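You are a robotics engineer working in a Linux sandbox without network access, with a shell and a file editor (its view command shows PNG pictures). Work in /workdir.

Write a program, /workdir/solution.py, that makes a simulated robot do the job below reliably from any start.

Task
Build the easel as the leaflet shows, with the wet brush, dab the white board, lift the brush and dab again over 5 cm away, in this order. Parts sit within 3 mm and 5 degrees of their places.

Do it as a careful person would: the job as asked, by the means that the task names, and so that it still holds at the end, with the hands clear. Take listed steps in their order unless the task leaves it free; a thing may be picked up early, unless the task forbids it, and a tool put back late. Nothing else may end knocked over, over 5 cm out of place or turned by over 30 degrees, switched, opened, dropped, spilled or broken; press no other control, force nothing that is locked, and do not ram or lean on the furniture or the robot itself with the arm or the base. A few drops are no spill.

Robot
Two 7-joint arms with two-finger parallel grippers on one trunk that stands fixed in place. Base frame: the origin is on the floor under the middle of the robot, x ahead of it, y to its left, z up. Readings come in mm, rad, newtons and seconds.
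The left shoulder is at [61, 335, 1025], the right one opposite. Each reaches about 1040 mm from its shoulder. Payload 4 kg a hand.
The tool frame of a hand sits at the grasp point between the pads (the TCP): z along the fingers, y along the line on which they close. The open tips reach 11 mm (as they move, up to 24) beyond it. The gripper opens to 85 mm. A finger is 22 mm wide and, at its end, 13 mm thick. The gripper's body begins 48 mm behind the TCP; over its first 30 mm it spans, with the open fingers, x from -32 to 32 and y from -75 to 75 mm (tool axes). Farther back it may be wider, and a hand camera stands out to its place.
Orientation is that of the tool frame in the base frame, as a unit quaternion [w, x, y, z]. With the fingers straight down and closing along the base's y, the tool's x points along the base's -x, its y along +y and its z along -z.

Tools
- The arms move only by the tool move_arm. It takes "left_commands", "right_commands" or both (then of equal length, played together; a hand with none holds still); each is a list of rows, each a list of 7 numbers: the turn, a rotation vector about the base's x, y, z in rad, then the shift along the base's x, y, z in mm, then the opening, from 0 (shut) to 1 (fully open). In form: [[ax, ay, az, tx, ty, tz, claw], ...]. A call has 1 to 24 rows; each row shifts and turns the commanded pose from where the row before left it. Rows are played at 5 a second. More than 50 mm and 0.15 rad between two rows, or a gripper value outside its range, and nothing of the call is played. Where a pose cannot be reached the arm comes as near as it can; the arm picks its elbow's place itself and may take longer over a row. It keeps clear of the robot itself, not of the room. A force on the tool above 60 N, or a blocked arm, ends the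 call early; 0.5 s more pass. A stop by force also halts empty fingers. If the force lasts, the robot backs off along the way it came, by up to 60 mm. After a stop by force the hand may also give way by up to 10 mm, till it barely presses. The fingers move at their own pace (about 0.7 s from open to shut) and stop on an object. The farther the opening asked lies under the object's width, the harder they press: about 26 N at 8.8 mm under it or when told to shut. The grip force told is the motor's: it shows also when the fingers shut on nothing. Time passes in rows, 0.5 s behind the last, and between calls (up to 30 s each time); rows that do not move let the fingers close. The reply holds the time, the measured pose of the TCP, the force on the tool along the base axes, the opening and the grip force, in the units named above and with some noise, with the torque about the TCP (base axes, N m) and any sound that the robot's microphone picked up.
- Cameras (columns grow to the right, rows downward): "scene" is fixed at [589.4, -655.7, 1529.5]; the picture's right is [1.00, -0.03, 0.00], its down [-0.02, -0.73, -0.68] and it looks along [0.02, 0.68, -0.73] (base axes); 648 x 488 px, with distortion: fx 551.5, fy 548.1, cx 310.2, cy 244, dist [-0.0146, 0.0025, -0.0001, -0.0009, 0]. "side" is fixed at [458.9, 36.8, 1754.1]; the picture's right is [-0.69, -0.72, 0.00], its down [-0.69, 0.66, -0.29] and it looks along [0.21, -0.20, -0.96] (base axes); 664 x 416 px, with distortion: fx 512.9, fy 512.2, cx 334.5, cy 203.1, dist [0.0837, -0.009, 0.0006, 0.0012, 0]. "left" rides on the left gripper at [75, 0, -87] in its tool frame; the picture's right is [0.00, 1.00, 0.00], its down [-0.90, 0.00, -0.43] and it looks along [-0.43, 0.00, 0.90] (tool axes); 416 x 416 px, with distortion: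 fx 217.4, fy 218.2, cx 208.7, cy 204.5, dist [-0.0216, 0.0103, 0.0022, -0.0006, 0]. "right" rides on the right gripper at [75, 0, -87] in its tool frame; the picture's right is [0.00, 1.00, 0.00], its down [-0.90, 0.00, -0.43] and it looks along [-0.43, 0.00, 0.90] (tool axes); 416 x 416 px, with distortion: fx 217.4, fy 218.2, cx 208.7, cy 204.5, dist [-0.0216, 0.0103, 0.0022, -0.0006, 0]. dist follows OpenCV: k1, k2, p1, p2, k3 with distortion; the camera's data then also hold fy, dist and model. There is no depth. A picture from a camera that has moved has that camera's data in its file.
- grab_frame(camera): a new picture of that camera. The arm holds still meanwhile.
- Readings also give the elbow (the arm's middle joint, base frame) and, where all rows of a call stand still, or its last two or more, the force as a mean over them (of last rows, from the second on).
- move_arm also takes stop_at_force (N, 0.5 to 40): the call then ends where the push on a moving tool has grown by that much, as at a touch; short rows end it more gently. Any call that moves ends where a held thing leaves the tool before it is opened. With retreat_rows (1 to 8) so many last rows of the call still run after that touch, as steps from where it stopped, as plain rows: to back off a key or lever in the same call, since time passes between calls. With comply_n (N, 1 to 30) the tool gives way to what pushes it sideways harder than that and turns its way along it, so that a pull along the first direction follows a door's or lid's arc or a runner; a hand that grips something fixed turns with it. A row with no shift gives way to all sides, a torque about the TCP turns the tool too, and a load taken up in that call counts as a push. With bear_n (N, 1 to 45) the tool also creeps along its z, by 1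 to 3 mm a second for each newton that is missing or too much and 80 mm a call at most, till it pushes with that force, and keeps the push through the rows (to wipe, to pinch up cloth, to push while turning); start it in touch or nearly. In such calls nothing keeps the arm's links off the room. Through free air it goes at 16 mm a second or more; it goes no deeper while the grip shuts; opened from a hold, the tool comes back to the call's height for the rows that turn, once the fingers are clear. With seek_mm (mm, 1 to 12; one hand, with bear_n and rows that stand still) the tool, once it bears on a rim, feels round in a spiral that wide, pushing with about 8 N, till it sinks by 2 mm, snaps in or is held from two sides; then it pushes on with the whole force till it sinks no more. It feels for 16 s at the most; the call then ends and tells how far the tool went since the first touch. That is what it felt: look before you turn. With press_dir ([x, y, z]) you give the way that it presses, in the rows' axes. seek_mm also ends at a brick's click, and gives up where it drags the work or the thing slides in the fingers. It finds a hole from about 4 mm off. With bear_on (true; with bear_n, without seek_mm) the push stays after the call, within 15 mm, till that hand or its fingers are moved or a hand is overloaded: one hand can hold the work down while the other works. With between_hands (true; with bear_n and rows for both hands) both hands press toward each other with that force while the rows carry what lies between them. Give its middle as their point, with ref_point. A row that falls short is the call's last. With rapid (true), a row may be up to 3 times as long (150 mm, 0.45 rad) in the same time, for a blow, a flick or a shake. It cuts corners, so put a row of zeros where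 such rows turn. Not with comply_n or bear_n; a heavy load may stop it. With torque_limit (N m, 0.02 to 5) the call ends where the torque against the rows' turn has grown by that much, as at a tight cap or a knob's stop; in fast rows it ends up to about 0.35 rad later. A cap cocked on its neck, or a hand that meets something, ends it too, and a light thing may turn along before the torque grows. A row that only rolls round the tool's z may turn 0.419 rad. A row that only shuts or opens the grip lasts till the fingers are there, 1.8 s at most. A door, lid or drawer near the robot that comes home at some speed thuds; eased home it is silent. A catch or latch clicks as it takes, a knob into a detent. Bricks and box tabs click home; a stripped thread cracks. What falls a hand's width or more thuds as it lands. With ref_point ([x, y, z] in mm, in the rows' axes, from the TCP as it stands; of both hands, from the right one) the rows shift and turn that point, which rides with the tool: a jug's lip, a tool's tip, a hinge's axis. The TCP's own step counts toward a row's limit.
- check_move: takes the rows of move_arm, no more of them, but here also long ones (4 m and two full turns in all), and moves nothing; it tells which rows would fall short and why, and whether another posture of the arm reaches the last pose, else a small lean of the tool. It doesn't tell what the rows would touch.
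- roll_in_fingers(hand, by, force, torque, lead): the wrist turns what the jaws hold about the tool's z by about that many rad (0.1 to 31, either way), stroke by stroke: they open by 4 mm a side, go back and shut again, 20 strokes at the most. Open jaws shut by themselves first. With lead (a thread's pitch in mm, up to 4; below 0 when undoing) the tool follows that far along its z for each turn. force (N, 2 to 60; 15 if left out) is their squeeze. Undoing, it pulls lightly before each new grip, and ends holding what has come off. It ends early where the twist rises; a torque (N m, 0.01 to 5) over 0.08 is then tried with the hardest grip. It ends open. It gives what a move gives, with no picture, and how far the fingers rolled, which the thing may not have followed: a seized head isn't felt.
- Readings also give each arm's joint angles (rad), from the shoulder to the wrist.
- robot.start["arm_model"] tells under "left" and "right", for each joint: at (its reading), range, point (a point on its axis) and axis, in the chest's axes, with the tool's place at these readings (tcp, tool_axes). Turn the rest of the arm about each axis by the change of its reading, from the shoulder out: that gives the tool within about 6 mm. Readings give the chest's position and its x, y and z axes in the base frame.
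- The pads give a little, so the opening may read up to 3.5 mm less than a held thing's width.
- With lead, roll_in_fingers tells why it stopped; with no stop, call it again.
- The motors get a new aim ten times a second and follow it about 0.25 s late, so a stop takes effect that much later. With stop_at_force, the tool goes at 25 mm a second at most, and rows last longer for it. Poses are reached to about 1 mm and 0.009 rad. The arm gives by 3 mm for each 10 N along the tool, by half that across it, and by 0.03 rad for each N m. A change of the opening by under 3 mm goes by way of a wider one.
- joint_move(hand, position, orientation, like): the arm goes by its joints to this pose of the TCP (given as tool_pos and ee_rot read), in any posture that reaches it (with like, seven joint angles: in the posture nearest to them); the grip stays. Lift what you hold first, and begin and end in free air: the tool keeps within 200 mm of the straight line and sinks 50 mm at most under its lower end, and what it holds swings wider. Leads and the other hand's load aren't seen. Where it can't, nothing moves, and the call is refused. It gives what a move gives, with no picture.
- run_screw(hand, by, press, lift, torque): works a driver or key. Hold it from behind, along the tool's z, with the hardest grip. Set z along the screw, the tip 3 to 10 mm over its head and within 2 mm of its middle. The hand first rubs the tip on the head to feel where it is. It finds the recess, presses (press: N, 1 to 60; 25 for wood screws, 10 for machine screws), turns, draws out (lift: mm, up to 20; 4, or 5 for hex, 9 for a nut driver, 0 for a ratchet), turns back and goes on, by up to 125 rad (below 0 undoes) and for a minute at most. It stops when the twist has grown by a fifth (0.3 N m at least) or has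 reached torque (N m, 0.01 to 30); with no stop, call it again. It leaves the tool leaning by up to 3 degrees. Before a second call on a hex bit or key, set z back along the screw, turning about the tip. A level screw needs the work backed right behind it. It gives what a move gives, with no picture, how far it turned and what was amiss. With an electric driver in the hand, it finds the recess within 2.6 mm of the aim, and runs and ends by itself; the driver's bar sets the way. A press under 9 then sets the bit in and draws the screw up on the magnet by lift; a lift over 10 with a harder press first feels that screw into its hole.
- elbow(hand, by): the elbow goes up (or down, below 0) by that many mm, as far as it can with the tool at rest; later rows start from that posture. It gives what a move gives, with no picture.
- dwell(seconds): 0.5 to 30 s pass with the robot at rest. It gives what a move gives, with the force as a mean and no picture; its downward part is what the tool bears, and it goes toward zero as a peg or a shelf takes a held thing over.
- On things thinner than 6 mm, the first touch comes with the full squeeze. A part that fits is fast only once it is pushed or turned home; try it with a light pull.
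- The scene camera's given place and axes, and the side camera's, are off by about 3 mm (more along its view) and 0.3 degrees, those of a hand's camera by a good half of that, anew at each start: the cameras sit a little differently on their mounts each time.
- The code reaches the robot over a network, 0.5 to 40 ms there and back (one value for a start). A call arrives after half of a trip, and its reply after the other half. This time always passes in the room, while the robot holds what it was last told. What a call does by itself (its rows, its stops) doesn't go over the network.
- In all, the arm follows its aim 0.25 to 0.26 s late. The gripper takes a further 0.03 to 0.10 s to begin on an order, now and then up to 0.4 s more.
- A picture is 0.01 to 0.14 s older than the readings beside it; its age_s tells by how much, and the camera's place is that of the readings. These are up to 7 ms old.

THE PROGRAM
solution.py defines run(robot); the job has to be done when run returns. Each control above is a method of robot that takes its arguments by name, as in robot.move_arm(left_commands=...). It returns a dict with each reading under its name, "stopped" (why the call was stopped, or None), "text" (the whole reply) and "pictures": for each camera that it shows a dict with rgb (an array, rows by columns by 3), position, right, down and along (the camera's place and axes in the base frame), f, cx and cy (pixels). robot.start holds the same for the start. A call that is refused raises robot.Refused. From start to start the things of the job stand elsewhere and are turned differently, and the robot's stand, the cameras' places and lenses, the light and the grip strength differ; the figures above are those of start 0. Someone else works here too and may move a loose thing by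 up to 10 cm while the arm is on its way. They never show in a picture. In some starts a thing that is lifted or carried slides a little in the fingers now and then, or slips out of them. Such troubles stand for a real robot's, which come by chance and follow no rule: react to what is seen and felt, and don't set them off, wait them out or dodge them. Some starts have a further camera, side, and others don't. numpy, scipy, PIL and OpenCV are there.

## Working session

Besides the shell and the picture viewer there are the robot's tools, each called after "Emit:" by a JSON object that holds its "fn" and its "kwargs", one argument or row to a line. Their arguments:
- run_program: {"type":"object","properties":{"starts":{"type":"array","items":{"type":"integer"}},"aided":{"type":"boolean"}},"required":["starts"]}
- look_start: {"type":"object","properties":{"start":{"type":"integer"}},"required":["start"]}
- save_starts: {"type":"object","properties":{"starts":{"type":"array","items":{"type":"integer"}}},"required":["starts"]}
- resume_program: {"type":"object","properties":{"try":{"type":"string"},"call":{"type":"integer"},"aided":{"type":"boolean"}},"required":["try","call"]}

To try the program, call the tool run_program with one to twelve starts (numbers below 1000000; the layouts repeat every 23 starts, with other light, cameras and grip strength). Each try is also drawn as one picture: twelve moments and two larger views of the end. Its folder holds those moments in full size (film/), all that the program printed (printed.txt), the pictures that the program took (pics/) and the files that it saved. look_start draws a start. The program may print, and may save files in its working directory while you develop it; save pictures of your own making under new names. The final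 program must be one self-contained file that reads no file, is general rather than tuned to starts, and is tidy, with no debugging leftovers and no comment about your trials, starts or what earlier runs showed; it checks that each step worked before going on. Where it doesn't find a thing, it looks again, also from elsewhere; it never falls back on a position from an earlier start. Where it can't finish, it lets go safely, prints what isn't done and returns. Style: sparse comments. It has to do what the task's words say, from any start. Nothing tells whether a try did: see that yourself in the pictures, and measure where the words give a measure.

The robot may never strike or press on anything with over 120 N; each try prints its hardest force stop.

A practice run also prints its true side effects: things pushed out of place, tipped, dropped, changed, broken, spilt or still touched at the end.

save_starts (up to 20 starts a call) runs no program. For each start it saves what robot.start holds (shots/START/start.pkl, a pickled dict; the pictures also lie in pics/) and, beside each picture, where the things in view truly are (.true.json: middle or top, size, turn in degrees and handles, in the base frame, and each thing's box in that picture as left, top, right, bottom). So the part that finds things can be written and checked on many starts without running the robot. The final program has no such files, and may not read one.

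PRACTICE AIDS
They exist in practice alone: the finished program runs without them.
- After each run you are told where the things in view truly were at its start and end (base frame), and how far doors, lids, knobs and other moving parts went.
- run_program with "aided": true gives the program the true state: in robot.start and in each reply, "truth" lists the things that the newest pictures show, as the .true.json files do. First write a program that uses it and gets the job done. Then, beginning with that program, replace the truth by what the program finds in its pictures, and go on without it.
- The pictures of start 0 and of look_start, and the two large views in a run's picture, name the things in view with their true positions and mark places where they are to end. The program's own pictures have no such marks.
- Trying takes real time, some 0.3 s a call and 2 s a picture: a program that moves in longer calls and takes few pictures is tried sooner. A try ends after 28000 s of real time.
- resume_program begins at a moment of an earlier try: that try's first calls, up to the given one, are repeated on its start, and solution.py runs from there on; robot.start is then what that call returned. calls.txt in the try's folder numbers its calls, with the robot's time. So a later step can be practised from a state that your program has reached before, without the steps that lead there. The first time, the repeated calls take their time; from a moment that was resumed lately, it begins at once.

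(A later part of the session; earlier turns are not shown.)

```bash
cd /workdir; mkdir -p dev out; cat > dev/ls.py <<'E'
import json,glob,pickle
import numpy as np
for s in range(40):
    d=pickle.load(open(f'shots/{s}/start.pkl','rb'))
    th={}
    L=[]
    for f in glob.glob(f'shots/{s}/pics/*.true.json'):
        for t in json.load(open(f))['things']:
            k=(t['name'],tuple(t['centre']))
            if k not in th: th[k]=t
    print('START',s,list(d['pictures']),d['pictures']['scene']['position'],d['pictures']['scene']['rgb'].shape,d['pictures']['scene']['f'],d['pictures']['left']['rgb'].shape,d['pictures']['left']['f'],d['chest position'])
    if s<25:
      for k,t in sorted(th.items()):
        print('   ',t['name'],t['centre'],t['size'],t['yaw'],t['tilt'],t['foot_top_z'], {a:b for a,b in t.items() if a not in('name','centre','size','yaw','tilt','foot_top_z','box')})
E
python3 dev/ls.py
```

```text
START 0 ['scene', 'right', 'left', 'side'] [ 589.4 -655.7 1529.5] (488, 648, 3) 551.5 (416, 416, 3) 217.4 [-0.1, -0.1, 1024.9]
    brush rest [548.0, -233.0, 755.0] [100.0, 44.0, 30.0] -71.0 0 [740.0, 770.0] {}
    cross bar [739.0, 97.0, 764.0] [124.0, 5.0, 30.0] 30.0 0 [749.0, 779.0] {}
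    easel cheek [698.0, 171.0, 827.0] [5.0, 88.0, 162.0] -60.0 0 [746.0, 908.0] {}
    easel cheek [719.0, 134.0, 827.0] [5.0, 88.0, 162.0] -60.0 0 [746.0, 908.0] {}
    easel foot [686.0, -40.0, 752.0] [150.0, 130.0, 23.0] -175.0 0 [740.0, 763.0] {}
    easel parts holder [718.0, 134.0, 749.0] [120.0, 140.0, 18.0] -60.0 0 [740.0, 758.0] {}
    mini canvas [600.0, 385.0, 748.0] [76.0, 51.0, 17.0] -85.0 0 [740.0, 757.0] {}
    wet brush [548.0, -233.0, 768.0] [180.0, 12.0, 12.0] -71.0 0 [762.0, 774.0] {}
    white board [841.0, -190.0, 848.0] [152.0, 203.0, 4.0] -93.0 90 [746.0, 949.0] {}
START 1 ['scene', 'right', 'left', 'side'] [ 443.7 -467.2 1610.1] (488, 648, 3) 524.1 (416, 416, 3) 217.4 [0.1, 0.1, 1024.7]
    brush rest [577.0, -167.0, 755.0] [100.0, 44.0, 30.0] -106.0 0 [740.0, 770.0] {}
    cross bar [623.0, 247.0, 764.0] [124.0, 5.0, 30.0] 15.0 0 [749.0, 779.0] {}
    easel cheek [603.0, 329.0, 827.0] [5.0, 88.0, 162.0] -75.0 0 [746.0, 908.0] {}
    easel cheek [613.0, 288.0, 827.0] [5.0, 88.0, 162.0] -75.0 0 [746.0, 908.0] {}
    easel foot [656.0, 67.0, 752.0] [150.0, 130.0, 23.0] -176.0 0 [740.0, 763.0] {}
    easel parts holder [612.0, 288.0, 749.0] [120.0, 140.0, 18.0] -75.0 0 [740.0, 758.0] {}
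    mixing slab [695.0, -145.0, 746.0] [80.0, 80.0, 13.0] -90.0 0 [740.0, 753.0] {}
    wet brush [577.0, -167.0, 768.0] [180.0, 12.0, 12.0] -106.0 0 [762.0, 774.0] {}
    white board [839.0, -41.0, 848.0] [152.0, 203.0, 4.0] -95.0 90 [746.0, 949.0] {}
START 2 ['scene', 'right', 'left', 'side'] [ 903.2 -481.7 1648.6] (488, 648, 3) 464.3 (416, 416, 3) 217.4 [0.1, 0.1, 1024.6]
    brush rest [593.0, -233.0, 755.0] [100.0, 44.0, 30.0] -93.0 0 [740.0, 770.0] {}
    cross bar [613.0, 136.0, 764.0] [124.0, 5.0, 30.0] -11.0 0 [749.0, 779.0] {}
    easel cheek [622.0, 177.0, 827.0] [5.0, 88.0, 162.0] -101.0 0 [746.0, 908.0] {}
    easel cheek [630.0, 218.0, 827.0] [5.0, 88.0, 162.0] -101.0 0 [746.0, 908.0] {}
    easel foot [637.0, 1.0, 752.0] [150.0, 130.0, 23.0] 13.0 0 [740.0, 763.0] {}
    grey joint bracket [575.0, -400.0, 756.0] [48.0, 46.0, 33.0] -90.0 0 [740.0, 773.0] {}
    mixing slab [695.0, -195.0, 746.0] [80.0, 80.0, 13.0] -90.0 0 [740.0, 753.0] {}
    wet brush [593.0, -233.0, 768.0] [180.0, 12.0, 12.0] -93.0 0 [762.0, 774.0] {}
    white board [809.0, -154.0, 848.0] [152.0, 203.0, 4.0] -94.0 90 [746.0, 949.0] {}
START 3 ['scene', 'right', 'left', 'side'] [ 198.8 -667.7 1381.2] (488, 648, 3) 625.8 (416, 416, 3) 217.4 [-0.0, -0.1, 1024.5]
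    blue servo [685.0, -415.0, 760.0] [40.0, 20.0, 40.0] -90.0 0 [740.0, 780.0] {}
    brush rest [551.0, -195.0, 755.0] [100.0, 44.0, 30.0] -113.0 0 [740.0, 770.0] {}
    cross bar [664.0, 159.0, 764.0] [124.0, 5.0, 30.0] 4.0 0 [749.0, 779.0] {}
    easel cheek [659.0, 243.0, 827.0] [5.0, 88.0, 162.0] -86.0 0 [746.0, 908.0] {}
    easel cheek [662.0, 201.0, 827.0] [5.0, 88.0, 162.0] -86.0 0 [746.0, 908.0] {}
    easel foot [592.0, 19.0, 752.0] [150.0, 130.0, 23.0] -147.0 0 [740.0, 763.0] {}
    easel parts holder [661.0, 201.0, 749.0] [120.0, 140.0, 18.0] -86.0 0 [740.0, 758.0] {}
    grey joint bracket [575.0, -485.0, 756.0] [48.0, 46.0, 33.0] -90.0 0 [740.0, 773.0] {}
    grey joint bracket [575.0, -400.0, 756.0] [48.0, 46.0, 33.0] -90.0 0 [740.0, 773.0] {}
    mini canvas [600.0, 435.0, 748.0] [76.0, 51.0, 17.0] -85.0 0 [740.0, 757.0] {}
    mixing slab [695.0, -195.0, 746.0] [80.0, 80.0, 13.0] -90.0 0 [740.0, 753.0] {}
    paint set [710.0, 425.0, 749.0] [110.0, 38.0, 18.0] -94.0 0 [740.0, 758.0] {}
    wet brush [551.0, -195.0, 768.0] [180.0, 12.0, 12.0] -113.0 0 [762.0, 774.0] {}
    white board [824.0, -146.0, 848.0] [152.0, 203.0, 4.0] -118.0 90 [746.0, 949.0] {}
    white board holder [824.0, -146.0, 765.0] [110.0, 70.0, 50.0] -118.0 0 [740.0, 790.0] {}
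START 4 ['scene', 'right', 'left', 'side'] [ 192.   678.2 1696.3] (488, 648, 3) 661.5 (416, 416, 3) 217.4 [0.0, 0.1, 1024.8]
    brush rest [557.0, -222.0, 755.0] [100.0, 44.0, 30.0] -110.0 0 [740.0, 770.0] {}
    cross bar [706.0, 184.0, 764.0] [124.0, 5.0, 30.0] 0.0 0 [749.0, 779.0] {}
    easel cheek [707.0, 226.0, 827.0] [5.0, 88.0, 162.0] -90.0 0 [746.0, 908.0] {}
    easel cheek [707.0, 268.0, 827.0] [5.0, 88.0, 162.0] -90.0 0 [746.0, 908.0] {}
    easel foot [631.0, 27.0, 752.0] [150.0, 130.0, 23.0] -159.0 0 [740.0, 763.0] {}
    mixing slab [695.0, -195.0, 746.0] [80.0, 80.0, 13.0] -90.0 0 [740.0, 753.0] {}
    wet brush [557.0, -222.0, 768.0] [180.0, 12.0, 12.0] -110.0 0 [762.0, 774.0] {}
    white board [843.0, -146.0, 848.0] [152.0, 203.0, 4.0] -98.0 90 [746.0, 949.0] {}
START 5 ['scene', 'right', 'left', 'side'] [ 178.9 1028.8 1885.7] (488, 648, 3) 665.2 (416, 416, 3) 217.4 [0.0, 0.2, 1024.8]
    blue servo [685.0, -415.0, 760.0] [40.0, 20.0, 40.0] -90.0 0 [740.0, 780.0] {}
    brush rest [572.0, -187.0, 755.0] [100.0, 44.0, 30.0] -103.0 0 [740.0, 770.0] {}
    cross bar [662.0, 161.0, 764.0] [124.0, 5.0, 30.0] 11.0 0 [749.0, 779.0] {}
    easel cheek [647.0, 243.0, 827.0] [5.0, 88.0, 162.0] -79.0 0 [746.0, 908.0] {}
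    easel cheek [655.0, 202.0, 827.0] [5.0, 88.0, 162.0] -79.0 0 [746.0, 908.0] {}
    easel foot [675.0, 13.0, 752.0] [150.0, 130.0, 23.0] -1.0 0 [740.0, 763.0] {}
    grey joint bracket [575.0, -485.0, 756.0] [48.0, 46.0, 33.0] -90.0 0 [740.0, 773.0] {}
    grey joint bracket [575.0, -400.0, 756.0] [48.0, 46.0, 33.0] -90.0 0 [740.0, 773.0] {}
    long link [794.0, -415.0, 790.0] [30.0, 5.0, 89.0] -90.0 0 [746.0, 835.0] {}
    mini canvas [600.0, 435.0, 748.0] [76.0, 51.0, 17.0] -85.0 0 [740.0, 757.0] {}
    mixing slab [695.0, -195.0, 746.0] [80.0, 80.0, 13.0] -90.0 0 [740.0, 753.0] {}
    wet brush [572.0, -187.0, 768.0] [180.0, 12.0, 12.0] -103.0 0 [762.0, 774.0] {}
    white board [805.0, -140.0, 848.0] [152.0, 203.0, 4.0] -90.0 90 [746.0, 949.0] {}
    white board holder [805.0, -140.0, 765.0] [110.0, 70.0, 50.0] -90.0 0 [740.0, 790.0] {}
START 6 ['scene', 'right', 'left', 'side'] [ 461.9 -514.1 1649.4] (488, 648, 3) 519.8 (416, 416, 3) 217.4 [0.1, -0.1, 1024.8]
    brush rest [555.0, -226.0, 755.0] [100.0, 44.0, 30.0] -115.0 0 [740.0, 770.0] {}
    cross bar [711.0, 163.0, 764.0] [124.0, 5.0, 30.0] -3.0 0 [749.0, 779.0] {}
    easel cheek [714.0, 205.0, 827.0] [5.0, 88.0, 162.0] -93.0 0 [746.0, 908.0] {}
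    easel cheek [717.0, 247.0, 827.0] [5.0, 88.0, 162.0] -93.0 0 [746.0, 908.0] {}
    easel foot [697.0, -3.0, 752.0] [150.0, 130.0, 23.0] -90.0 0 [740.0, 763.0] {}
    grey joint bracket [575.0, -400.0, 756.0] [48.0, 46.0, 33.0] -90.0 0 [740.0, 773.0] {}
    mixing slab [695.0, -195.0, 746.0] [80.0, 80.0, 13.0] -90.0 0 [740.0, 753.0] {}
    wet brush [555.0, -226.0, 768.0] [180.0, 12.0, 12.0] -115.0 0 [762.0, 774.0] {}
    white board [800.0, -193.0, 848.0] [152.0, 203.0, 4.0] -85.0 90 [746.0, 949.0] {}
START 7 ['scene', 'right', 'left', 'side'] [ -89.6 -347.3 1497.2] (488, 648, 3) 473.8 (416, 416, 3) 217.4 [-0.1, -0.2, 1024.8]
    brush rest [592.0, -225.0, 755.0] [100.0, 44.0, 30.0] -99.0 0 [740.0, 770.0] {}
    cross bar [696.0, 155.0, 764.0] [124.0, 5.0, 30.0] 29.0 0 [749.0, 779.0] {}
    easel cheek [656.0, 228.0, 827.0] [5.0, 88.0, 162.0] -61.0 0 [746.0, 908.0] {}
    easel cheek [676.0, 192.0, 827.0] [5.0, 88.0, 162.0] -61.0 0 [746.0, 908.0] {}
    easel foot [602.0, 4.0, 752.0] [150.0, 130.0, 23.0] -16.0 0 [740.0, 763.0] {}
    grey joint bracket [575.0, -400.0, 756.0] [48.0, 46.0, 33.0] -90.0 0 [740.0, 773.0] {}
    mixing slab [695.0, -195.0, 746.0] [80.0, 80.0, 13.0] -90.0 0 [740.0, 753.0] {}
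    wet brush [592.0, -225.0, 768.0] [180.0, 12.0, 12.0] -99.0 0 [762.0, 774.0] {}
    white board [840.0, -238.0, 848.0] [152.0, 203.0, 4.0] -111.0 90 [746.0, 949.0] {}
START 8 ['scene', 'right', 'left', 'side'] [ 394.3 -709.1 1460.1] (488, 648, 3) 579.0 (416, 416, 3) 217.4 [0.1, 0.0, 1024.8]
    brush rest [555.0, -250.0, 755.0] [100.0, 44.0, 30.0] -98.0 0 [740.0, 770.0] {}
    cross bar [613.0, 91.0, 764.0] [124.0, 5.0, 30.0] 0.0 0 [749.0, 779.0] {}
    easel cheek [613.0, 133.0, 827.0] [5.0, 88.0, 162.0] -90.0 0 [746.0, 908.0] {}
    easel cheek [613.0, 175.0, 827.0] [5.0, 88.0, 162.0] -90.0 0 [746.0, 908.0] {}
    easel foot [695.0, -32.0, 752.0] [150.0, 130.0, 23.0] -178.0 0 [740.0, 763.0] {}
    easel parts holder [612.0, 133.0, 749.0] [120.0, 140.0, 18.0] -90.0 0 [740.0, 758.0] {}
    grey joint bracket [575.0, -450.0, 756.0] [48.0, 46.0, 33.0] -90.0 0 [740.0, 773.0] {}
    wet brush [555.0, -250.0, 768.0] [180.0, 12.0, 12.0] -98.0 0 [762.0, 774.0] {}
    white board [823.0, -279.0, 848.0] [152.0, 203.0, 4.0] -126.0 90 [746.0, 949.0] {}
START 9 ['scene', 'right', 'left', 'side'] [ 373.3  681.8 1434.9] (488, 648, 3) 665.2 (416, 416, 3) 217.4 [0.1, -0.1, 1024.8]
    brush rest [621.0, -265.0, 755.0] [100.0, 44.0, 30.0] -72.0 0 [740.0, 770.0] {}
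    cross bar [664.0, 130.0, 764.0] [124.0, 5.0, 30.0] -7.0 0 [749.0, 779.0] {}
    easel cheek [670.0, 172.0, 827.0] [5.0, 88.0, 162.0] -97.0 0 [746.0, 908.0] {}
    easel cheek [676.0, 214.0, 827.0] [5.0, 88.0, 162.0] -97.0 0 [746.0, 908.0] {}
    easel foot [689.0, -33.0, 752.0] [150.0, 130.0, 23.0] 85.0 0 [740.0, 763.0] {}
    easel parts holder [669.0, 172.0, 749.0] [120.0, 140.0, 18.0] -97.0 0 [740.0, 758.0] {}
    grey joint bracket [625.0, -450.0, 756.0] [48.0, 46.0, 33.0] -90.0 0 [740.0, 773.0] {}
    mini canvas [650.0, 385.0, 748.0] [76.0, 51.0, 17.0] -85.0 0 [740.0, 757.0] {}
    mixing slab [745.0, -245.0, 746.0] [80.0, 80.0, 13.0] -90.0 0 [740.0, 753.0] {}
    wet brush [620.0, -265.0, 768.0] [180.0, 12.0, 12.0] -72.0 0 [762.0, 774.0] {}
    white board [854.0, -189.0, 848.0] [152.0, 203.0, 4.0] -93.0 90 [746.0, 949.0] {}
    white board holder [854.0, -189.0, 765.0] [110.0, 70.0, 50.0] -93.0 0 [740.0, 790.0] {}
START 10 ['scene', 'right', 'left', 'side'] [ 430.1  614.9 1452.8] (488, 648, 3) 603.9 (416, 416, 3) 217.4 [0.1, 0.0, 1024.8]
    brush rest [561.0, -133.0, 755.0] [100.0, 44.0, 30.0] -94.0 0 [740.0, 770.0] {}
    cross bar [670.0, 168.0, 764.0] [124.0, 5.0, 30.0] -16.0 0 [749.0, 779.0] {}
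    easel cheek [683.0, 208.0, 827.0] [5.0, 88.0, 162.0] -106.0 0 [746.0, 908.0] {}
    easel cheek [695.0, 248.0, 827.0] [5.0, 88.0, 162.0] -106.0 0 [746.0, 908.0] {}
    easel foot [654.0, 18.0, 752.0] [150.0, 130.0, 23.0] 90.0 0 [740.0, 763.0] {}
    easel parts holder [682.0, 208.0, 749.0] [120.0, 140.0, 18.0] -106.0 0 [740.0, 758.0] {}
    grey joint bracket [575.0, -400.0, 756.0] [48.0, 46.0, 33.0] -90.0 0 [740.0, 773.0] {}
    mixing slab [695.0, -195.0, 746.0] [80.0, 80.0, 13.0] -90.0 0 [740.0, 753.0] {}
    wet brush [561.0, -133.0, 768.0] [180.0, 12.0, 12.0] -94.0 0 [762.0, 774.0] {}
    white board [806.0, -225.0, 848.0] [152.0, 203.0, 4.0] -108.0 90 [746.0, 949.0] {}
START 11 ['scene', 'right', 'left', 'side'] [ 362.6  918.5 1565. ] (488, 648, 3) 665.2 (416, 416, 3) 217.4 [-0.2, -0.1, 1024.8]
    brush rest [558.0, -230.0, 755.0] [100.0, 44.0, 30.0] -61.0 0 [740.0, 770.0] {}
    cross bar [613.0, 191.0, 764.0] [124.0, 5.0, 30.0] -23.0 0 [749.0, 779.0] {}
    easel cheek [630.0, 229.0, 827.0] [5.0, 88.0, 162.0] -113.0 0 [746.0, 908.0] {}
    easel cheek [647.0, 268.0, 827.0] [5.0, 88.0, 162.0] -113.0 0 [746.0, 908.0] {}
    easel foot [624.0, 18.0, 752.0] [150.0, 130.0, 23.0] -60.0 0 [740.0, 763.0] {}
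    grey joint bracket [575.0, -400.0, 756.0] [48.0, 46.0, 33.0] -90.0 0 [740.0, 773.0] {}
    mini canvas [600.0, 435.0, 748.0] [76.0, 51.0, 17.0] -85.0 0 [740.0, 757.0] {}
    wet brush [558.0, -230.0, 768.0] [180.0, 12.0, 12.0] -61.0 0 [762.0, 774.0] {}
    white board [818.0, -227.0, 848.0] [152.0, 203.0, 4.0] -112.0 90 [746.0, 949.0] {}
START 12 ['scene', 'right', 'left', 'side'] [ 322.3 -628.5 1422.3] (488, 648, 3) 606.0 (416, 416, 3) 217.4 [0.1, -0.1, 1024.8]
    brush rest [620.0, -173.0, 755.0] [100.0, 44.0, 30.0] -91.0 0 [740.0, 770.0] {}
    cross bar [730.0, 232.0, 764.0] [124.0, 5.0, 30.0] 17.0 0 [749.0, 779.0] {}
    easel cheek [707.0, 313.0, 827.0] [5.0, 88.0, 162.0] -73.0 0 [746.0, 908.0] {}
    easel cheek [719.0, 273.0, 827.0] [5.0, 88.0, 162.0] -73.0 0 [746.0, 908.0] {}
    easel foot [694.0, 66.0, 752.0] [150.0, 130.0, 23.0] 71.0 0 [740.0, 763.0] {}
    easel parts holder [718.0, 272.0, 749.0] [120.0, 140.0, 18.0] -73.0 0 [740.0, 758.0] {}
    grey joint bracket [625.0, -350.0, 756.0] [48.0, 46.0, 33.0] -90.0 0 [740.0, 773.0] {}
    mini canvas [650.0, 485.0, 748.0] [76.0, 51.0, 17.0] -85.0 0 [740.0, 757.0] {}
    mixing slab [745.0, -145.0, 746.0] [80.0, 80.0, 13.0] -90.0 0 [740.0, 753.0] {}
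    wet brush [620.0, -173.0, 768.0] [180.0, 12.0, 12.0] -91.0 0 [762.0, 774.0] {}
    white board [893.0, -163.0, 848.0] [152.0, 203.0, 4.0] -55.0 90 [746.0, 949.0] {}
START 13 ['scene', 'right', 'left', 'side'] [ 422.1 -462.2 1604.7] (488, 648, 3) 561.3 (416, 416, 3) 217.4 [-0.0, 0.1, 1024.8]
    brush rest [578.0, -181.0, 755.0] [100.0, 44.0, 30.0] -83.0 0 [740.0, 770.0] {}
    cross bar [614.0, 158.0, 764.0] [124.0, 5.0, 30.0] 2.0 0 [749.0, 779.0] {}
    easel cheek [612.0, 242.0, 827.0] [5.0, 88.0, 162.0] -88.0 0 [746.0, 908.0] {}
    easel cheek [613.0, 200.0, 827.0] [5.0, 88.0, 162.0] -88.0 0 [746.0, 908.0] {}
    easel foot [653.0, 14.0, 752.0] [150.0, 130.0, 23.0] -8.0 0 [740.0, 763.0] {}
    easel parts holder [612.0, 200.0, 749.0] [120.0, 140.0, 18.0] -88.0 0 [740.0, 758.0] {}
    grey joint bracket [575.0, -400.0, 756.0] [48.0, 46.0, 33.0] -90.0 0 [740.0, 773.0] {}
    mini canvas [600.0, 435.0, 748.0] [76.0, 51.0, 17.0] -85.0 0 [740.0, 757.0] {}
    mixing slab [695.0, -195.0, 746.0] [80.0, 80.0, 13.0] -90.0 0 [740.0, 753.0] {}
    paint set [710.0, 425.0, 749.0] [110.0, 38.0, 18.0] -94.0 0 [740.0, 758.0] {}
    wet brush [578.0, -181.0, 768.0] [180.0, 12.0, 12.0] -83.0 0 [762.0, 774.0] {}
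    white board [829.0, -160.0, 848.0] [152.0, 203.0, 4.0] -85.0 90 [746.0, 949.0] {}
START 14 ['scene', 'right', 'left', 'side'] [ 437.8 -436.2 1542.9] (488, 648, 3) 583.1 (416, 416, 3) 217.4 [0.1, 0.1, 1024.9]
    brush rest [592.0, -51.0, 755.0] [100.0, 44.0, 30.0] -80.0 0 [740.0, 770.0] {}
    cross bar [645.0, 259.0, 764.0] [124.0, 5.0, 30.0] 11.0 0 [749.0, 779.0] {}
    easel cheek [630.0, 342.0, 827.0] [5.0, 88.0, 162.0] -79.0 0 [746.0, 908.0] {}
    easel cheek [638.0, 301.0, 827.0] [5.0, 88.0, 162.0] -79.0 0 [746.0, 908.0] {}
    easel foot [657.0, 137.0, 752.0] [150.0, 130.0, 23.0] 91.0 0 [740.0, 763.0] {}
    easel parts holder [637.0, 301.0, 749.0] [120.0, 140.0, 18.0] -79.0 0 [740.0, 758.0] {}
    grey joint bracket [575.0, -300.0, 756.0] [48.0, 46.0, 33.0] -90.0 0 [740.0, 773.0] {}
    mini canvas [600.0, 535.0, 748.0] [76.0, 51.0, 17.0] -85.0 0 [740.0, 757.0] {}
    mixing slab [695.0, -95.0, 746.0] [80.0, 80.0, 13.0] -90.0 0 [740.0, 753.0] {}
    paint set [710.0, 525.0, 749.0] [110.0, 38.0, 18.0] -94.0 0 [740.0, 758.0] {}
    wet brush [592.0, -51.0, 768.0] [180.0, 12.0, 12.0] -80.0 0 [762.0, 774.0] {}
    white board [816.0, 36.0, 848.0] [152.0, 203.0, 4.0] -93.0 90 [746.0, 949.0] {}
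START 15 ['scene', 'right', 'left', 'side'] [ 424.3 -643.9 1545.2] (488, 648, 3) 608.8 (416, 416, 3) 217.4 [-0.1, 0.0, 1024.7]
    brush rest [570.0, -186.0, 755.0] [100.0, 44.0, 30.0] -77.0 0 [740.0, 770.0] {}
    cross bar [720.0, 77.0, 764.0] [124.0, 5.0, 30.0] 14.0 0 [749.0, 779.0] {}
    easel cheek [701.0, 158.0, 827.0] [5.0, 88.0, 162.0] -76.0 0 [746.0, 908.0] {}
    easel cheek [711.0, 118.0, 827.0] [5.0, 88.0, 162.0] -76.0 0 [746.0, 908.0] {}
    easel foot [713.0, -129.0, 752.0] [150.0, 130.0, 23.0] 80.0 0 [740.0, 763.0] {}
    easel parts holder [710.0, 117.0, 749.0] [120.0, 140.0, 18.0] -76.0 0 [740.0, 758.0] {}
    grey joint bracket [575.0, -500.0, 756.0] [48.0, 46.0, 33.0] -90.0 0 [740.0, 773.0] {}
    mini canvas [600.0, 335.0, 748.0] [76.0, 51.0, 17.0] -85.0 0 [740.0, 757.0] {}
    mixing slab [695.0, -295.0, 746.0] [80.0, 80.0, 13.0] -90.0 0 [740.0, 753.0] {}
    wet brush [570.0, -186.0, 768.0] [180.0, 12.0, 12.0] -77.0 0 [762.0, 774.0] {}
    white board [847.0, -246.0, 848.0] [152.0, 203.0, 4.0] -93.0 90 [746.0, 949.0] {}
    white board holder [847.0, -246.0, 765.0] [110.0, 70.0, 50.0] -93.0 0 [740.0, 790.0] {}
START 16 ['scene', 'right', 'left', 'side'] [ 400.  -659.9 1915.4] (488, 648, 3) 665.2 (416, 416, 3) 217.4 [-0.0, 0.0, 1024.9]
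    brush rest [604.0, -136.0, 755.0] [100.0, 44.0, 30.0] -100.0 0 [740.0, 770.0] {}
    cross bar [658.0, 219.0, 764.0] [124.0, 5.0, 30.0] 3.0 0 [749.0, 779.0] {}
    easel cheek [655.0, 303.0, 827.0] [5.0, 88.0, 162.0] -87.0 0 [746.0, 908.0] {}
    easel cheek [657.0, 261.0, 827.0] [5.0, 88.0, 162.0] -87.0 0 [746.0, 908.0] {}
    easel foot [641.0, 61.0, 752.0] [150.0, 130.0, 23.0] -105.0 0 [740.0, 763.0] {}
    easel parts holder [656.0, 261.0, 749.0] [120.0, 140.0, 18.0] -87.0 0 [740.0, 758.0] {}
    grey joint bracket [625.0, -350.0, 756.0] [48.0, 46.0, 33.0] -90.0 0 [740.0, 773.0] {}
    mini canvas [650.0, 485.0, 748.0] [76.0, 51.0, 17.0] -85.0 0 [740.0, 757.0] {}
    mixing slab [745.0, -145.0, 746.0] [80.0, 80.0, 13.0] -90.0 0 [740.0, 753.0] {}
    wet brush [604.0, -136.0, 768.0] [180.0, 12.0, 12.0] -100.0 0 [762.0, 774.0] {}
    white board [831.0, -15.0, 848.0] [152.0, 203.0, 4.0] -56.0 90 [746.0, 949.0] {}
START 17 ['scene', 'right', 'left', 'side'] [ 495.4 -647.2 1591.4] (488, 648, 3) 557.9 (416, 416, 3) 217.4 [-0.1, -0.0, 1024.8]
    blue servo [685.0, -465.0, 760.0] [40.0, 20.0, 40.0] -90.0 0 [740.0, 780.0] {}
    brush rest [569.0, -257.0, 755.0] [100.0, 44.0, 30.0] -97.0 0 [740.0, 770.0] {}
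    cross bar [635.0, 113.0, 764.0] [124.0, 5.0, 30.0] -27.0 0 [749.0, 779.0] {}
    easel cheek [655.0, 150.0, 827.0] [5.0, 88.0, 162.0] -117.0 0 [746.0, 908.0] {}
    easel cheek [674.0, 188.0, 827.0] [5.0, 88.0, 162.0] -117.0 0 [746.0, 908.0] {}
    easel foot [668.0, -32.0, 752.0] [150.0, 130.0, 23.0] -97.0 0 [740.0, 763.0] {}
    grey joint bracket [575.0, -535.0, 756.0] [48.0, 46.0, 33.0] -90.0 0 [740.0, 773.0] {}
    grey joint bracket [575.0, -450.0, 756.0] [48.0, 46.0, 33.0] -90.0 0 [740.0, 773.0] {}
    mixing slab [695.0, -245.0, 746.0] [80.0, 80.0, 13.0] -90.0 0 [740.0, 753.0] {}
    wet brush [569.0, -257.0, 768.0] [180.0, 12.0, 12.0] -97.0 0 [762.0, 774.0] {}
    white board [819.0, -272.0, 848.0] [152.0, 203.0, 4.0] -74.0 90 [746.0, 949.0] {}
    white board holder [819.0, -272.0, 765.0] [110.0, 70.0, 50.0] -74.0 0 [740.0, 790.0] {}
START 18 ['scene', 'right', 'left', 'side'] [ 308.4 -709.  1493.4] (488, 648, 3) 598.5 (416, 416, 3) 217.4 [0.0, 0.0, 1024.8]
    brush rest [595.0, -284.0, 755.0] [100.0, 44.0, 30.0] -92.0 0 [740.0, 770.0] {}
    cross bar [585.0, 133.0, 764.0] [124.0, 5.0, 30.0] -16.0 0 [749.0, 779.0] {}
    easel cheek [597.0, 173.0, 827.0] [5.0, 88.0, 162.0] -106.0 0 [746.0, 908.0] {}
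    easel cheek [609.0, 214.0, 827.0] [5.0, 88.0, 162.0] -106.0 0 [746.0, 908.0] {}
    easel foot [705.0, -46.0, 752.0] [150.0, 130.0, 23.0] 49.0 0 [740.0, 763.0] {}
    easel parts holder [596.0, 173.0, 749.0] [120.0, 140.0, 18.0] -106.0 0 [740.0, 758.0] {}
    mini canvas [600.0, 385.0, 748.0] [76.0, 51.0, 17.0] -85.0 0 [740.0, 757.0] {}
    paint set [710.0, 375.0, 749.0] [110.0, 38.0, 18.0] -94.0 0 [740.0, 758.0] {}
    wet brush [595.0, -284.0, 768.0] [180.0, 12.0, 12.0] -92.0 0 [762.0, 774.0] {}
    white board [850.0, -281.0, 848.0] [152.0, 203.0, 4.0] -111.0 90 [746.0, 949.0] {}
START 19 ['scene', 'right', 'left', 'side'] [1032.2  460.7 1638.4] (488, 648, 3) 441.9 (416, 416, 3) 217.4 [-0.0, 0.1, 1024.8]
    blue servo [685.0, -315.0, 760.0] [40.0, 20.0, 40.0] -90.0 0 [740.0, 780.0] {}
    brush rest [542.0, -117.0, 755.0] [100.0, 44.0, 30.0] -81.0 0 [740.0, 770.0] {}
    cross bar [620.0, 242.0, 764.0] [124.0, 5.0, 30.0] 25.0 0 [749.0, 779.0] {}
    easel cheek [585.0, 319.0, 827.0] [5.0, 88.0, 162.0] -65.0 0 [746.0, 908.0] {}
    easel cheek [603.0, 281.0, 827.0] [5.0, 88.0, 162.0] -65.0 0 [746.0, 908.0] {}
    easel foot [695.0, 70.0, 752.0] [150.0, 130.0, 23.0] 159.0 0 [740.0, 763.0] {}
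    easel parts holder [602.0, 280.0, 749.0] [120.0, 140.0, 18.0] -65.0 0 [740.0, 758.0] {}
    grey joint bracket [575.0, -385.0, 756.0] [48.0, 46.0, 33.0] -90.0 0 [740.0, 773.0] {}
    grey joint bracket [575.0, -300.0, 756.0] [48.0, 46.0, 33.0] -90.0 0 [740.0, 773.0] {}
    mini canvas [600.0, 535.0, 748.0] [76.0, 51.0, 17.0] -85.0 0 [740.0, 757.0] {}
    mixing slab [695.0, -95.0, 746.0] [80.0, 80.0, 13.0] -90.0 0 [740.0, 753.0] {}
    paint set [710.0, 525.0, 749.0] [110.0, 38.0, 18.0] -94.0 0 [740.0, 758.0] {}
    wet brush [542.0, -117.0, 768.0] [180.0, 12.0, 12.0] -81.0 0 [762.0, 774.0] {}
    white board [844.0, -113.0, 848.0] [152.0, 203.0, 4.0] -100.0 90 [746.0, 949.0] {}
START 20 ['scene', 'right', 'left', 'side'] [ 407.6  521.  1609.5] (488, 648, 3) 582.1 (416, 416, 3) 217.4 [-0.1, 0.1, 1024.8]
    brush rest [570.0, -124.0, 755.0] [100.0, 44.0, 30.0] -87.0 0 [740.0, 770.0] {}
    cross bar [615.0, 163.0, 764.0] [124.0, 5.0, 30.0] 1.0 0 [749.0, 779.0] {}
    easel cheek [615.0, 247.0, 827.0] [5.0, 88.0, 162.0] -89.0 0 [746.0, 908.0] {}
    easel cheek [616.0, 205.0, 827.0] [5.0, 88.0, 162.0] -89.0 0 [746.0, 908.0] {}
    easel foot [676.0, 30.0, 752.0] [150.0, 130.0, 23.0] 88.0 0 [740.0, 763.0] {}
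    easel parts holder [615.0, 205.0, 749.0] [120.0, 140.0, 18.0] -89.0 0 [740.0, 758.0] {}
    wet brush [570.0, -124.0, 768.0] [180.0, 12.0, 12.0] -87.0 0 [762.0, 774.0] {}
    white board [839.0, -179.0, 848.0] [152.0, 203.0, 4.0] -89.0 90 [746.0, 949.0] {}
START 21 ['scene', 'right', 'left', 'side'] [ 285.6  734.9 1719.3] (488, 648, 3) 665.2 (416, 416, 3) 217.4 [0.1, -0.1, 1024.7]
    blue servo [685.0, -415.0, 760.0] [40.0, 20.0, 40.0] -90.0 0 [740.0, 780.0] {}
    brush rest [575.0, -234.0, 755.0] [100.0, 44.0, 30.0] -90.0 0 [740.0, 770.0] {}
    cross bar [634.0, 207.0, 764.0] [124.0, 5.0, 30.0] -35.0 0 [749.0, 779.0] {}
    easel cheek [659.0, 241.0, 827.0] [5.0, 88.0, 162.0] -125.0 0 [746.0, 908.0] {}
    easel cheek [683.0, 276.0, 827.0] [5.0, 88.0, 162.0] -125.0 0 [746.0, 908.0] {}
    easel foot [609.0, 14.0, 752.0] [150.0, 130.0, 23.0] -161.0 0 [740.0, 763.0] {}
    grey joint bracket [575.0, -485.0, 756.0] [48.0, 46.0, 33.0] -90.0 0 [740.0, 773.0] {}
    grey joint bracket [575.0, -400.0, 756.0] [48.0, 46.0, 33.0] -90.0 0 [740.0, 773.0] {}
    long link [794.0, -415.0, 790.0] [30.0, 5.0, 89.0] -90.0 0 [746.0, 835.0] {}
    mini canvas [600.0, 435.0, 748.0] [76.0, 51.0, 17.0] -85.0 0 [740.0, 757.0] {}
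    mixing slab [695.0, -195.0, 746.0] [80.0, 80.0, 13.0] -90.0 0 [740.0, 753.0] {}
    wet brush [575.0, -234.0, 768.0] [180.0, 12.0, 12.0] -90.0 0 [762.0, 774.0] {}
    white board [804.0, -129.0, 848.0] [152.0, 203.0, 4.0] -75.0 90 [746.0, 949.0] {}
    white board holder [804.0, -129.0, 765.0] [110.0, 70.0, 50.0] -75.0 0 [740.0, 790.0] {}
START 22 ['scene', 'right', 'left', 'side'] [ 590.8  723.6 1468.4] (488, 648, 3) 588.2 (416, 416, 3) 217.4 [-0.1, -0.1, 1025.0]
    blue servo [735.0, -465.0, 760.0] [40.0, 20.0, 40.0] -90.0 0 [740.0, 780.0] {}
    brush rest [580.0, -202.0, 755.0] [100.0, 44.0, 30.0] -92.0 0 [740.0, 770.0] {}
    cross bar [672.0, 137.0, 764.0] [124.0, 5.0, 30.0] 28.0 0 [749.0, 779.0] {}
    easel cheek [633.0, 211.0, 827.0] [5.0, 88.0, 162.0] -62.0 0 [746.0, 908.0] {}
    easel cheek [653.0, 174.0, 827.0] [5.0, 88.0, 162.0] -62.0 0 [746.0, 908.0] {}
    easel foot [687.0, -56.0, 752.0] [150.0, 130.0, 23.0] 174.0 0 [740.0, 763.0] {}
    easel parts holder [652.0, 173.0, 749.0] [120.0, 140.0, 18.0] -62.0 0 [740.0, 758.0] {}
    grey joint bracket [625.0, -535.0, 756.0] [48.0, 46.0, 33.0] -90.0 0 [740.0, 773.0] {}
    grey joint bracket [625.0, -450.0, 756.0] [48.0, 46.0, 33.0] -90.0 0 [740.0, 773.0] {}
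    mixing slab [745.0, -245.0, 746.0] [80.0, 80.0, 13.0] -90.0 0 [740.0, 753.0] {}
    wet brush [580.0, -202.0, 768.0] [180.0, 12.0, 12.0] -92.0 0 [762.0, 774.0] {}
    white board [871.0, -253.0, 848.0] [152.0, 203.0, 4.0] -118.0 90 [746.0, 949.0] {}
START 23 ['scene', 'right', 'left', 'side'] [ 477.7 -721.4 1430.9] (488, 648, 3) 564.7 (416, 416, 3) 217.4 [-0.1, -0.1, 1024.8]
    brush rest [548.0, -233.0, 755.0] [100.0, 44.0, 30.0] -71.0 0 [740.0, 770.0] {}
    cross bar [739.0, 97.0, 764.0] [124.0, 5.0, 30.0] 30.0 0 [749.0, 779.0] {}
    easel cheek [698.0, 171.0, 827.0] [5.0, 88.0, 162.0] -60.0 0 [746.0, 908.0] {}
    easel cheek [719.0, 134.0, 827.0] [5.0, 88.0, 162.0] -60.0 0 [746.0, 908.0] {}
    easel foot [686.0, -40.0, 752.0] [150.0, 130.0, 23.0] -175.0 0 [740.0, 763.0] {}
    mini canvas [600.0, 385.0, 748.0] [76.0, 51.0, 17.0] -85.0 0 [740.0, 757.0] {}
    wet brush [548.0, -233.0, 768.0] [180.0, 12.0, 12.0] -71.0 0 [762.0, 774.0] {}
    white board [841.0, -190.0, 848.0] [152.0, 203.0, 4.0] -93.0 90 [746.0, 949.0] {}
START 24 ['scene', 'right', 'left', 'side'] [ 348.3  904.3 1645.1] (488, 648, 3) 665.2 (416, 416, 3) 217.4 [0.1, 0.0, 1024.9]
    blue servo [685.0, -455.0, 760.0] [40.0, 20.0, 40.0] -90.0 0 [740.0, 780.0] {}
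    blue servo [685.0, -365.0, 760.0] [40.0, 20.0, 40.0] -90.0 0 [740.0, 780.0] {}
    brush rest [577.0, -167.0, 755.0] [100.0, 44.0, 30.0] -106.0 0 [740.0, 770.0] {}
    cross bar [623.0, 247.0, 764.0] [124.0, 5.0, 30.0] 15.0 0 [749.0, 779.0] {}
    easel cheek [603.0, 329.0, 827.0] [5.0, 88.0, 162.0] -75.0 0 [746.0, 908.0] {}
    easel cheek [613.0, 288.0, 827.0] [5.0, 88.0, 162.0] -75.0 0 [746.0, 908.0] {}
    easel foot [656.0, 67.0, 752.0] [150.0, 130.0, 23.0] -176.0 0 [740.0, 763.0] {}
    grey joint bracket [575.0, -435.0, 756.0] [48.0, 46.0, 33.0] -90.0 0 [740.0, 773.0] {}
    grey joint bracket [575.0, -350.0, 756.0] [48.0, 46.0, 33.0] -90.0 0 [740.0, 773.0] {}
    long link [794.0, -365.0, 790.0] [30.0, 5.0, 89.0] -90.0 0 [746.0, 835.0] {}
    long link [836.0, -365.0, 790.0] [30.0, 5.0, 89.0] -90.0 0 [746.0, 835.0] {}
    mini canvas [600.0, 485.0, 748.0] [76.0, 51.0, 17.0] -85.0 0 [740.0, 757.0] {}
    mixing slab [695.0, -145.0, 746.0] [80.0, 80.0, 13.0] -90.0 0 [740.0, 753.0] {}
    wet brush [577.0, -167.0, 768.0] [180.0, 12.0, 12.0] -106.0 0 [762.0, 774.0] {}
    white board [839.0, -41.0, 848.0] [152.0, 203.0, 4.0] -95.0 90 [746.0, 949.0] {}
    white board holder [839.0, -41.0, 765.0] [110.0, 70.0, 50.0] -95.0 0 [740.0, 790.0] {}
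START 25 ['scene', 'right', 'left', 'side'] [1067.6  182.5 1664.9] (488, 648, 3) 508.8 (416, 416, 3) 217.4 [0.1, -0.0, 1024.9]
START 26 ['scene', 'right', 'left', 'side'] [ 311.2  758.6 1700.1] (488, 648, 3) 665.2 (416, 416, 3) 217.4 [0.1, -0.0, 1024.8]
START 27 ['scene', 'right', 'left', 'side'] [ 545.9  609.1 1614. ] (488, 648, 3) 615.8 (416, 416, 3) 217.4 [0.2, -0.1, 1024.8]
START 28 ['scene', 'right', 'left', 'side'] [ 357.8 -598.4 1494.6] (488, 648, 3) 570.7 (416, 416, 3) 217.4 [-0.0, -0.0, 1024.8]
START 29 ['scene', 'right', 'left', 'side'] [ 470.9 -504.2 1658.9] (488, 648, 3) 519.7 (416, 416, 3) 217.4 [-0.2, -0.0, 1024.9]
START 30 ['scene', 'right', 'left', 'side'] [ 672.8  788.6 1370.1] (488, 648, 3) 569.5 (416, 416, 3) 217.4 [0.1, -0.1, 1024.8]
START 31 ['scene', 'right', 'left', 'side'] [ 200.6  875.1 1587.2] (488, 648, 3) 665.2 (416, 416, 3) 217.4 [0.2, 0.1, 1024.8]
START 32 ['scene', 'right', 'left', 'side'] [ 440.2  908.4 1757.1] (488, 648, 3) 665.2 (416, 416, 3) 217.4 [-0.1, -0.1, 1024.9]
START 33 ['scene', 'right', 'left', 'side'] [ 577.4 -681.4 1446.7] (488, 648, 3) 607.6 (416, 416, 3) 217.4 [0.1, -0.0, 1024.6]
START 34 ['scene', 'right', 'left', 'side'] [ 399.9 1239.7 1745.7] (488, 648, 3) 665.2 (416, 416, 3) 217.4 [0.0, 0.2, 1024.7]
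START 35 ['scene', 'right', 'left', 'side'] [ 460.5  706.3 1476.6] (488, 648, 3) 598.2 (416, 416, 3) 217.4 [-0.0, 0.0, 1024.8]
START 36 ['scene', 'right', 'left', 'side'] [ 317.2 -940.2 1593.4] (488, 648, 3) 665.2 (416, 416, 3) 217.4 [-0.0, -0.0, 1024.8]
START 37 ['scene', 'right', 'left', 'side'] [ 432.   663.7 1530.5] (488, 648, 3) 625.1 (416, 416, 3) 217.4 [0.0, 0.0, 1024.7]
START 38 ['scene', 'right', 'left', 'side'] [ 421.8 -574.1 1604. ] (488, 648, 3) 614.3 (416, 416, 3) 217.4 [0.0, -0.1, 1025.0]
START 39 ['scene', 'right', 'left', 'side'] [ 351.2 -619.6 1929.3] (488, 648, 3) 665.2 (416, 416, 3) 217.4 [-0.1, 0.0, 1024.7]
```

```bash
cd /workdir; cat > dev/sheet.py <<'E'
import sys,cv2,numpy as np
def sheet(files,out,cols=3,scale=1.0,labels=None):
    ims=[cv2.imread(f) if isinstance(f,str) else f for f in files]
    ims=[cv2.resize(i,None,fx=scale,fy=scale,interpolation=cv2.INTER_CUBIC if scale>1 else cv2.INTER_AREA) for i in ims]
    h=max(i.shape[0] for i in ims);w=max(i.shape[1] for i in ims)
    rows=(len(ims)+cols-1)//cols
    S=np.zeros((rows*h,cols*w,3),np.uint8)
    for k,i in enumerate(ims):
        S[k//cols*h:k//cols*h+i.shape[0],k%cols*w:k%cols*w+i.shape[1]]=i
        l=labels[k] if labels else (files[k][-22:] if isinstance(files[k],str) else str(k))
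        cv2.putText(S,l,(k%cols*w+3,k//cols*h+14),0,0.45,(0,0,255),1,cv2.LINE_AA)
    cv2.imwrite(out,S)
if __name__=='__main__':
    sheet(sys.argv[4:],sys.argv[1],int(sys.argv[2]),float(sys.argv[3]))
E
python3 dev/sheet.py out/a.png 3 1 shots/{1,3,7,9,12,19}/pics/000_scene.png
```

```text
(no output)
```

View /workdir/out/a.png

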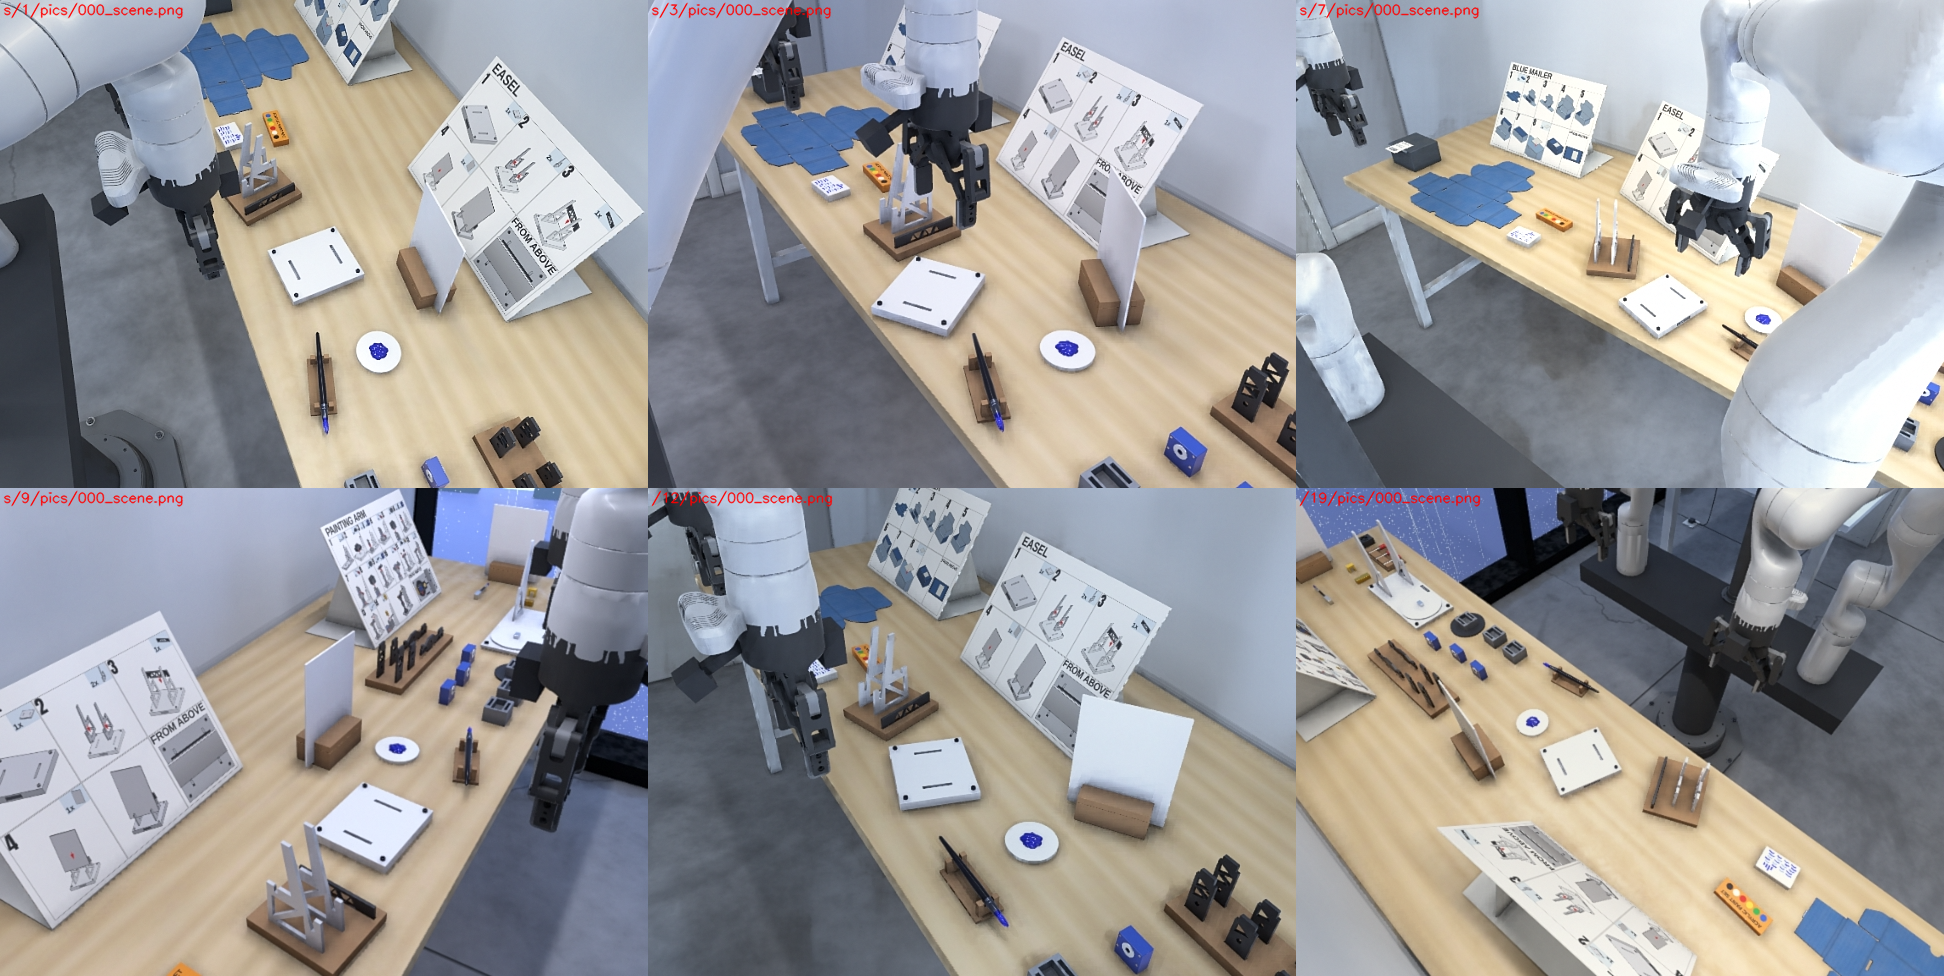

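```bash
cd /workdir; cat > dev/geo.py <<'E'
import numpy as np, cv2, json, pickle, glob
from scipy.spatial.transform import Rotation as Rot
class Cam:
    def __init__(s,p,rgb=None):
        s.pos=np.array(p['position'],float)
        R=np.array([p['right'],p['down'],p['along']],float)
        u,_,v=np.linalg.svd(R); s.R=u@v
        s.K=np.array([[p['f'],0,p['cx']],[0,p.get('fy',p['f']),p['cy']],[0,0,1.]])
        s.dist=np.array(p.get('dist',[0]*5),float)
        s.rgb=p.get('rgb') if rgb is None else rgb
    def proj(s,P):
        P=np.asarray(P,float); q=(P-s.pos)@s.R.T
        x=q[...,0]/q[...,2];y=q[...,1]/q[...,2];r=x*x+y*y
        k1,k2,p1,p2,k3=s.dist
        g=1+r*(k1+r*(k2+r*k3))
        xd=x*g+2*p1*x*y+p2*(r+2*x*x); yd=y*g+p1*(r+2*y*y)+2*p2*x*y
        return np.stack([s.K[0,0]*xd+s.K[0,2],s.K[1,1]*yd+s.K[1,2]],-1)
    def ray(s,uv):
        uv=np.asarray(uv,float); n=cv2.undistortPoints(uv.reshape(-1,1,2),s.K,s.dist).reshape(-1,2)
        d=np.c_[n,np.ones(len(n))]@s.R
        return (d/np.linalg.norm(d,axis=1)[:,None]).reshape(uv.shape[:-1]+(3,))
    def onz(s,uv,z):
        d=s.ray(uv); return s.pos+d*((z-s.pos[2])/d[...,2])[...,None]
    def rect(s,o,ex,ey,xr,yr,res):
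        xs=np.arange(xr[0],xr[1],res);ys=np.arange(yr[1],yr[0],-res)
        P=np.asarray(o)+xs[None,:,None]*np.asarray(ex)+ys[:,None,None]*np.asarray(ey)
        uv=s.proj(P).astype(np.float32)
        return cv2.remap(s.rgb,uv[...,0],uv[...,1],cv2.INTER_CUBIC)
def load(f):
    f=f[:-4] if f.endswith('.png') else f
    return Cam(json.load(open(f+'.json')),cv2.imread(f+'.png')[...,::-1].copy())
def tri(obs):
    A=np.zeros((3,3));b=np.zeros(3)
    for c,uv in obs:
        d=c.ray(uv);M=np.eye(3)-np.outer(d,d);A+=M;b+=M@c.pos
    return np.linalg.solve(A,b)
def truth(s):
    th={}
    for f in glob.glob(f'/workdir/shots/{s}/pics/*.true.json'):
        for t in json.load(open(f))['things']: th[(t['name'],tuple(t['centre']))]=t
    out={}
    for (n,c),t in sorted(th.items()): out.setdefault(n,[]).append(t)
    return out
E
python3 -c "
import sys;sys.path.insert(0,'dev')
from geo import *
a=load('shots/0/pics/000_scene');b=load('shots/0/pics/000_side')
print(tri([(a,(463,207)),(b,(127,231))]),tri([(a,(541,390)),(b,(273,92))]),tri([(a,(576,95)),(b,(-25,130))]))
"
```

```text
[928.99773677 162.05074625 745.35615238] [ 958.32459872 -256.55156637  747.95053542] [1098.93521284  196.81356496  990.22025491]
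```

```bash
cd /workdir; cat > dev/base.py <<'E'
import numpy as np
from scipy.spatial.transform import Rotation as Rot
Z=np.array([0,0,1.])
def unit(v): v=np.asarray(v,float); return v/np.linalg.norm(v)
def rz(a): return Rot.from_rotvec([0,0,a]).as_matrix()
CAMP=np.array([75,0,-87.]); CAMR=np.array([[0,1,0],[-0.9026,0,-0.4305],[-0.4305,0,0.9026]])
class Arm:
    def __init__(s,robot,side):
        s.robot=robot;s.side=side;s.read(robot.start);s.cp,s.cR=s.p.copy(),s.R.copy();s.g=1.0
    def read(s,r):
        s.r=r;s.p=np.array(r[s.side+'_tool_pos']);q=r[s.side+'_ee_rot']
        s.R=Rot.from_quat(q[1:]+q[:1]).as_matrix();s.q=np.array(r[s.side+'_joint angles'])
    def go(s,p,R=None,g=None,step=45,**kw):
        R=s.cR if R is None else R; s.g=s.g if g is None else g
        d=np.asarray(p,float)-s.cp; w=Rot.from_matrix(R@s.cR.T).as_rotvec()
        n=int(max(1,np.ceil(np.linalg.norm(d)/step),np.ceil(np.linalg.norm(w)/0.14)))
        rows=[list(w/n)+list(d/n)+[s.g]]*n
        while rows:
            r=s.robot.move_arm(**{s.side+'_commands':rows[:24]},**kw);rows=rows[24:];s.read(r)
            if r['stopped']: print('stopped',r['stopped']);break
        s.cp,s.cR=np.array(p,float),R
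        print(s.side,'err',np.round(s.p-s.cp,1),np.round(Rot.from_matrix(s.R@s.cR.T).as_rotvec(),3),s.q)
        return r
    def look(s,target,dist,along,right,off=0.0):
        a=unit(along);r=unit(np.asarray(right)-a*np.dot(right,a));d=np.cross(a,r)
        c=np.asarray(target)-a*dist
        C=np.array([r,d,a]); C=C@Rot.from_rotvec(r*off).as_matrix()
        R=C.T@CAMR; R=Rot.from_matrix(R).as_matrix()
        s.go(c-R@CAMP,R)
        return s.robot.grab_frame(camera=s.side)
E
cat dev/base.py > solution.py; cat >> solution.py <<'E'
def run(robot):
    L=Arm(robot,'left');Rr=Arm(robot,'right')
    Rr.go([400,-420,1150])
    o=np.array([929,162,745.]);ex=unit([29.3,-418.6,0]);ey=unit([170,12,245.])
    n=np.cross(ex,ey)
    L.go([600,150,1150])
    for u,v in [(70,200),(210,200),(350,200),(70,80),(210,80)]:
        t=o+ex*u+ey*v
        a=unit(-n+np.array([0,0,-0.25]))
        L.go(L.cp+[-30,0,30])
        r=L.look(t,175 if v>100 else 200,a,-ex,off=0.2)
    print(r['text']); print(r.keys())
    L.go([650,100,1100])
    r=L.look([686,-40,763],220,[0.1,0,-1],[0,1,0],off=0.2)
    L.go(L.cp+[0,0,100])
    r=L.look([718,134,800],260,[0.1,0,-1],[0,1,0],off=0.2)
    d=rz(np.radians(30))@np.array([0,-1,-0.7])
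    L.go([650,330,1050])
    r=L.look([698,171,820],200,d,np.cross(Z,d),off=0.35)
E
sed -i 's/^def run(robot):/def run(robot):/' solution.py; python3 -c "import solution"
```

```text
(no output)
```

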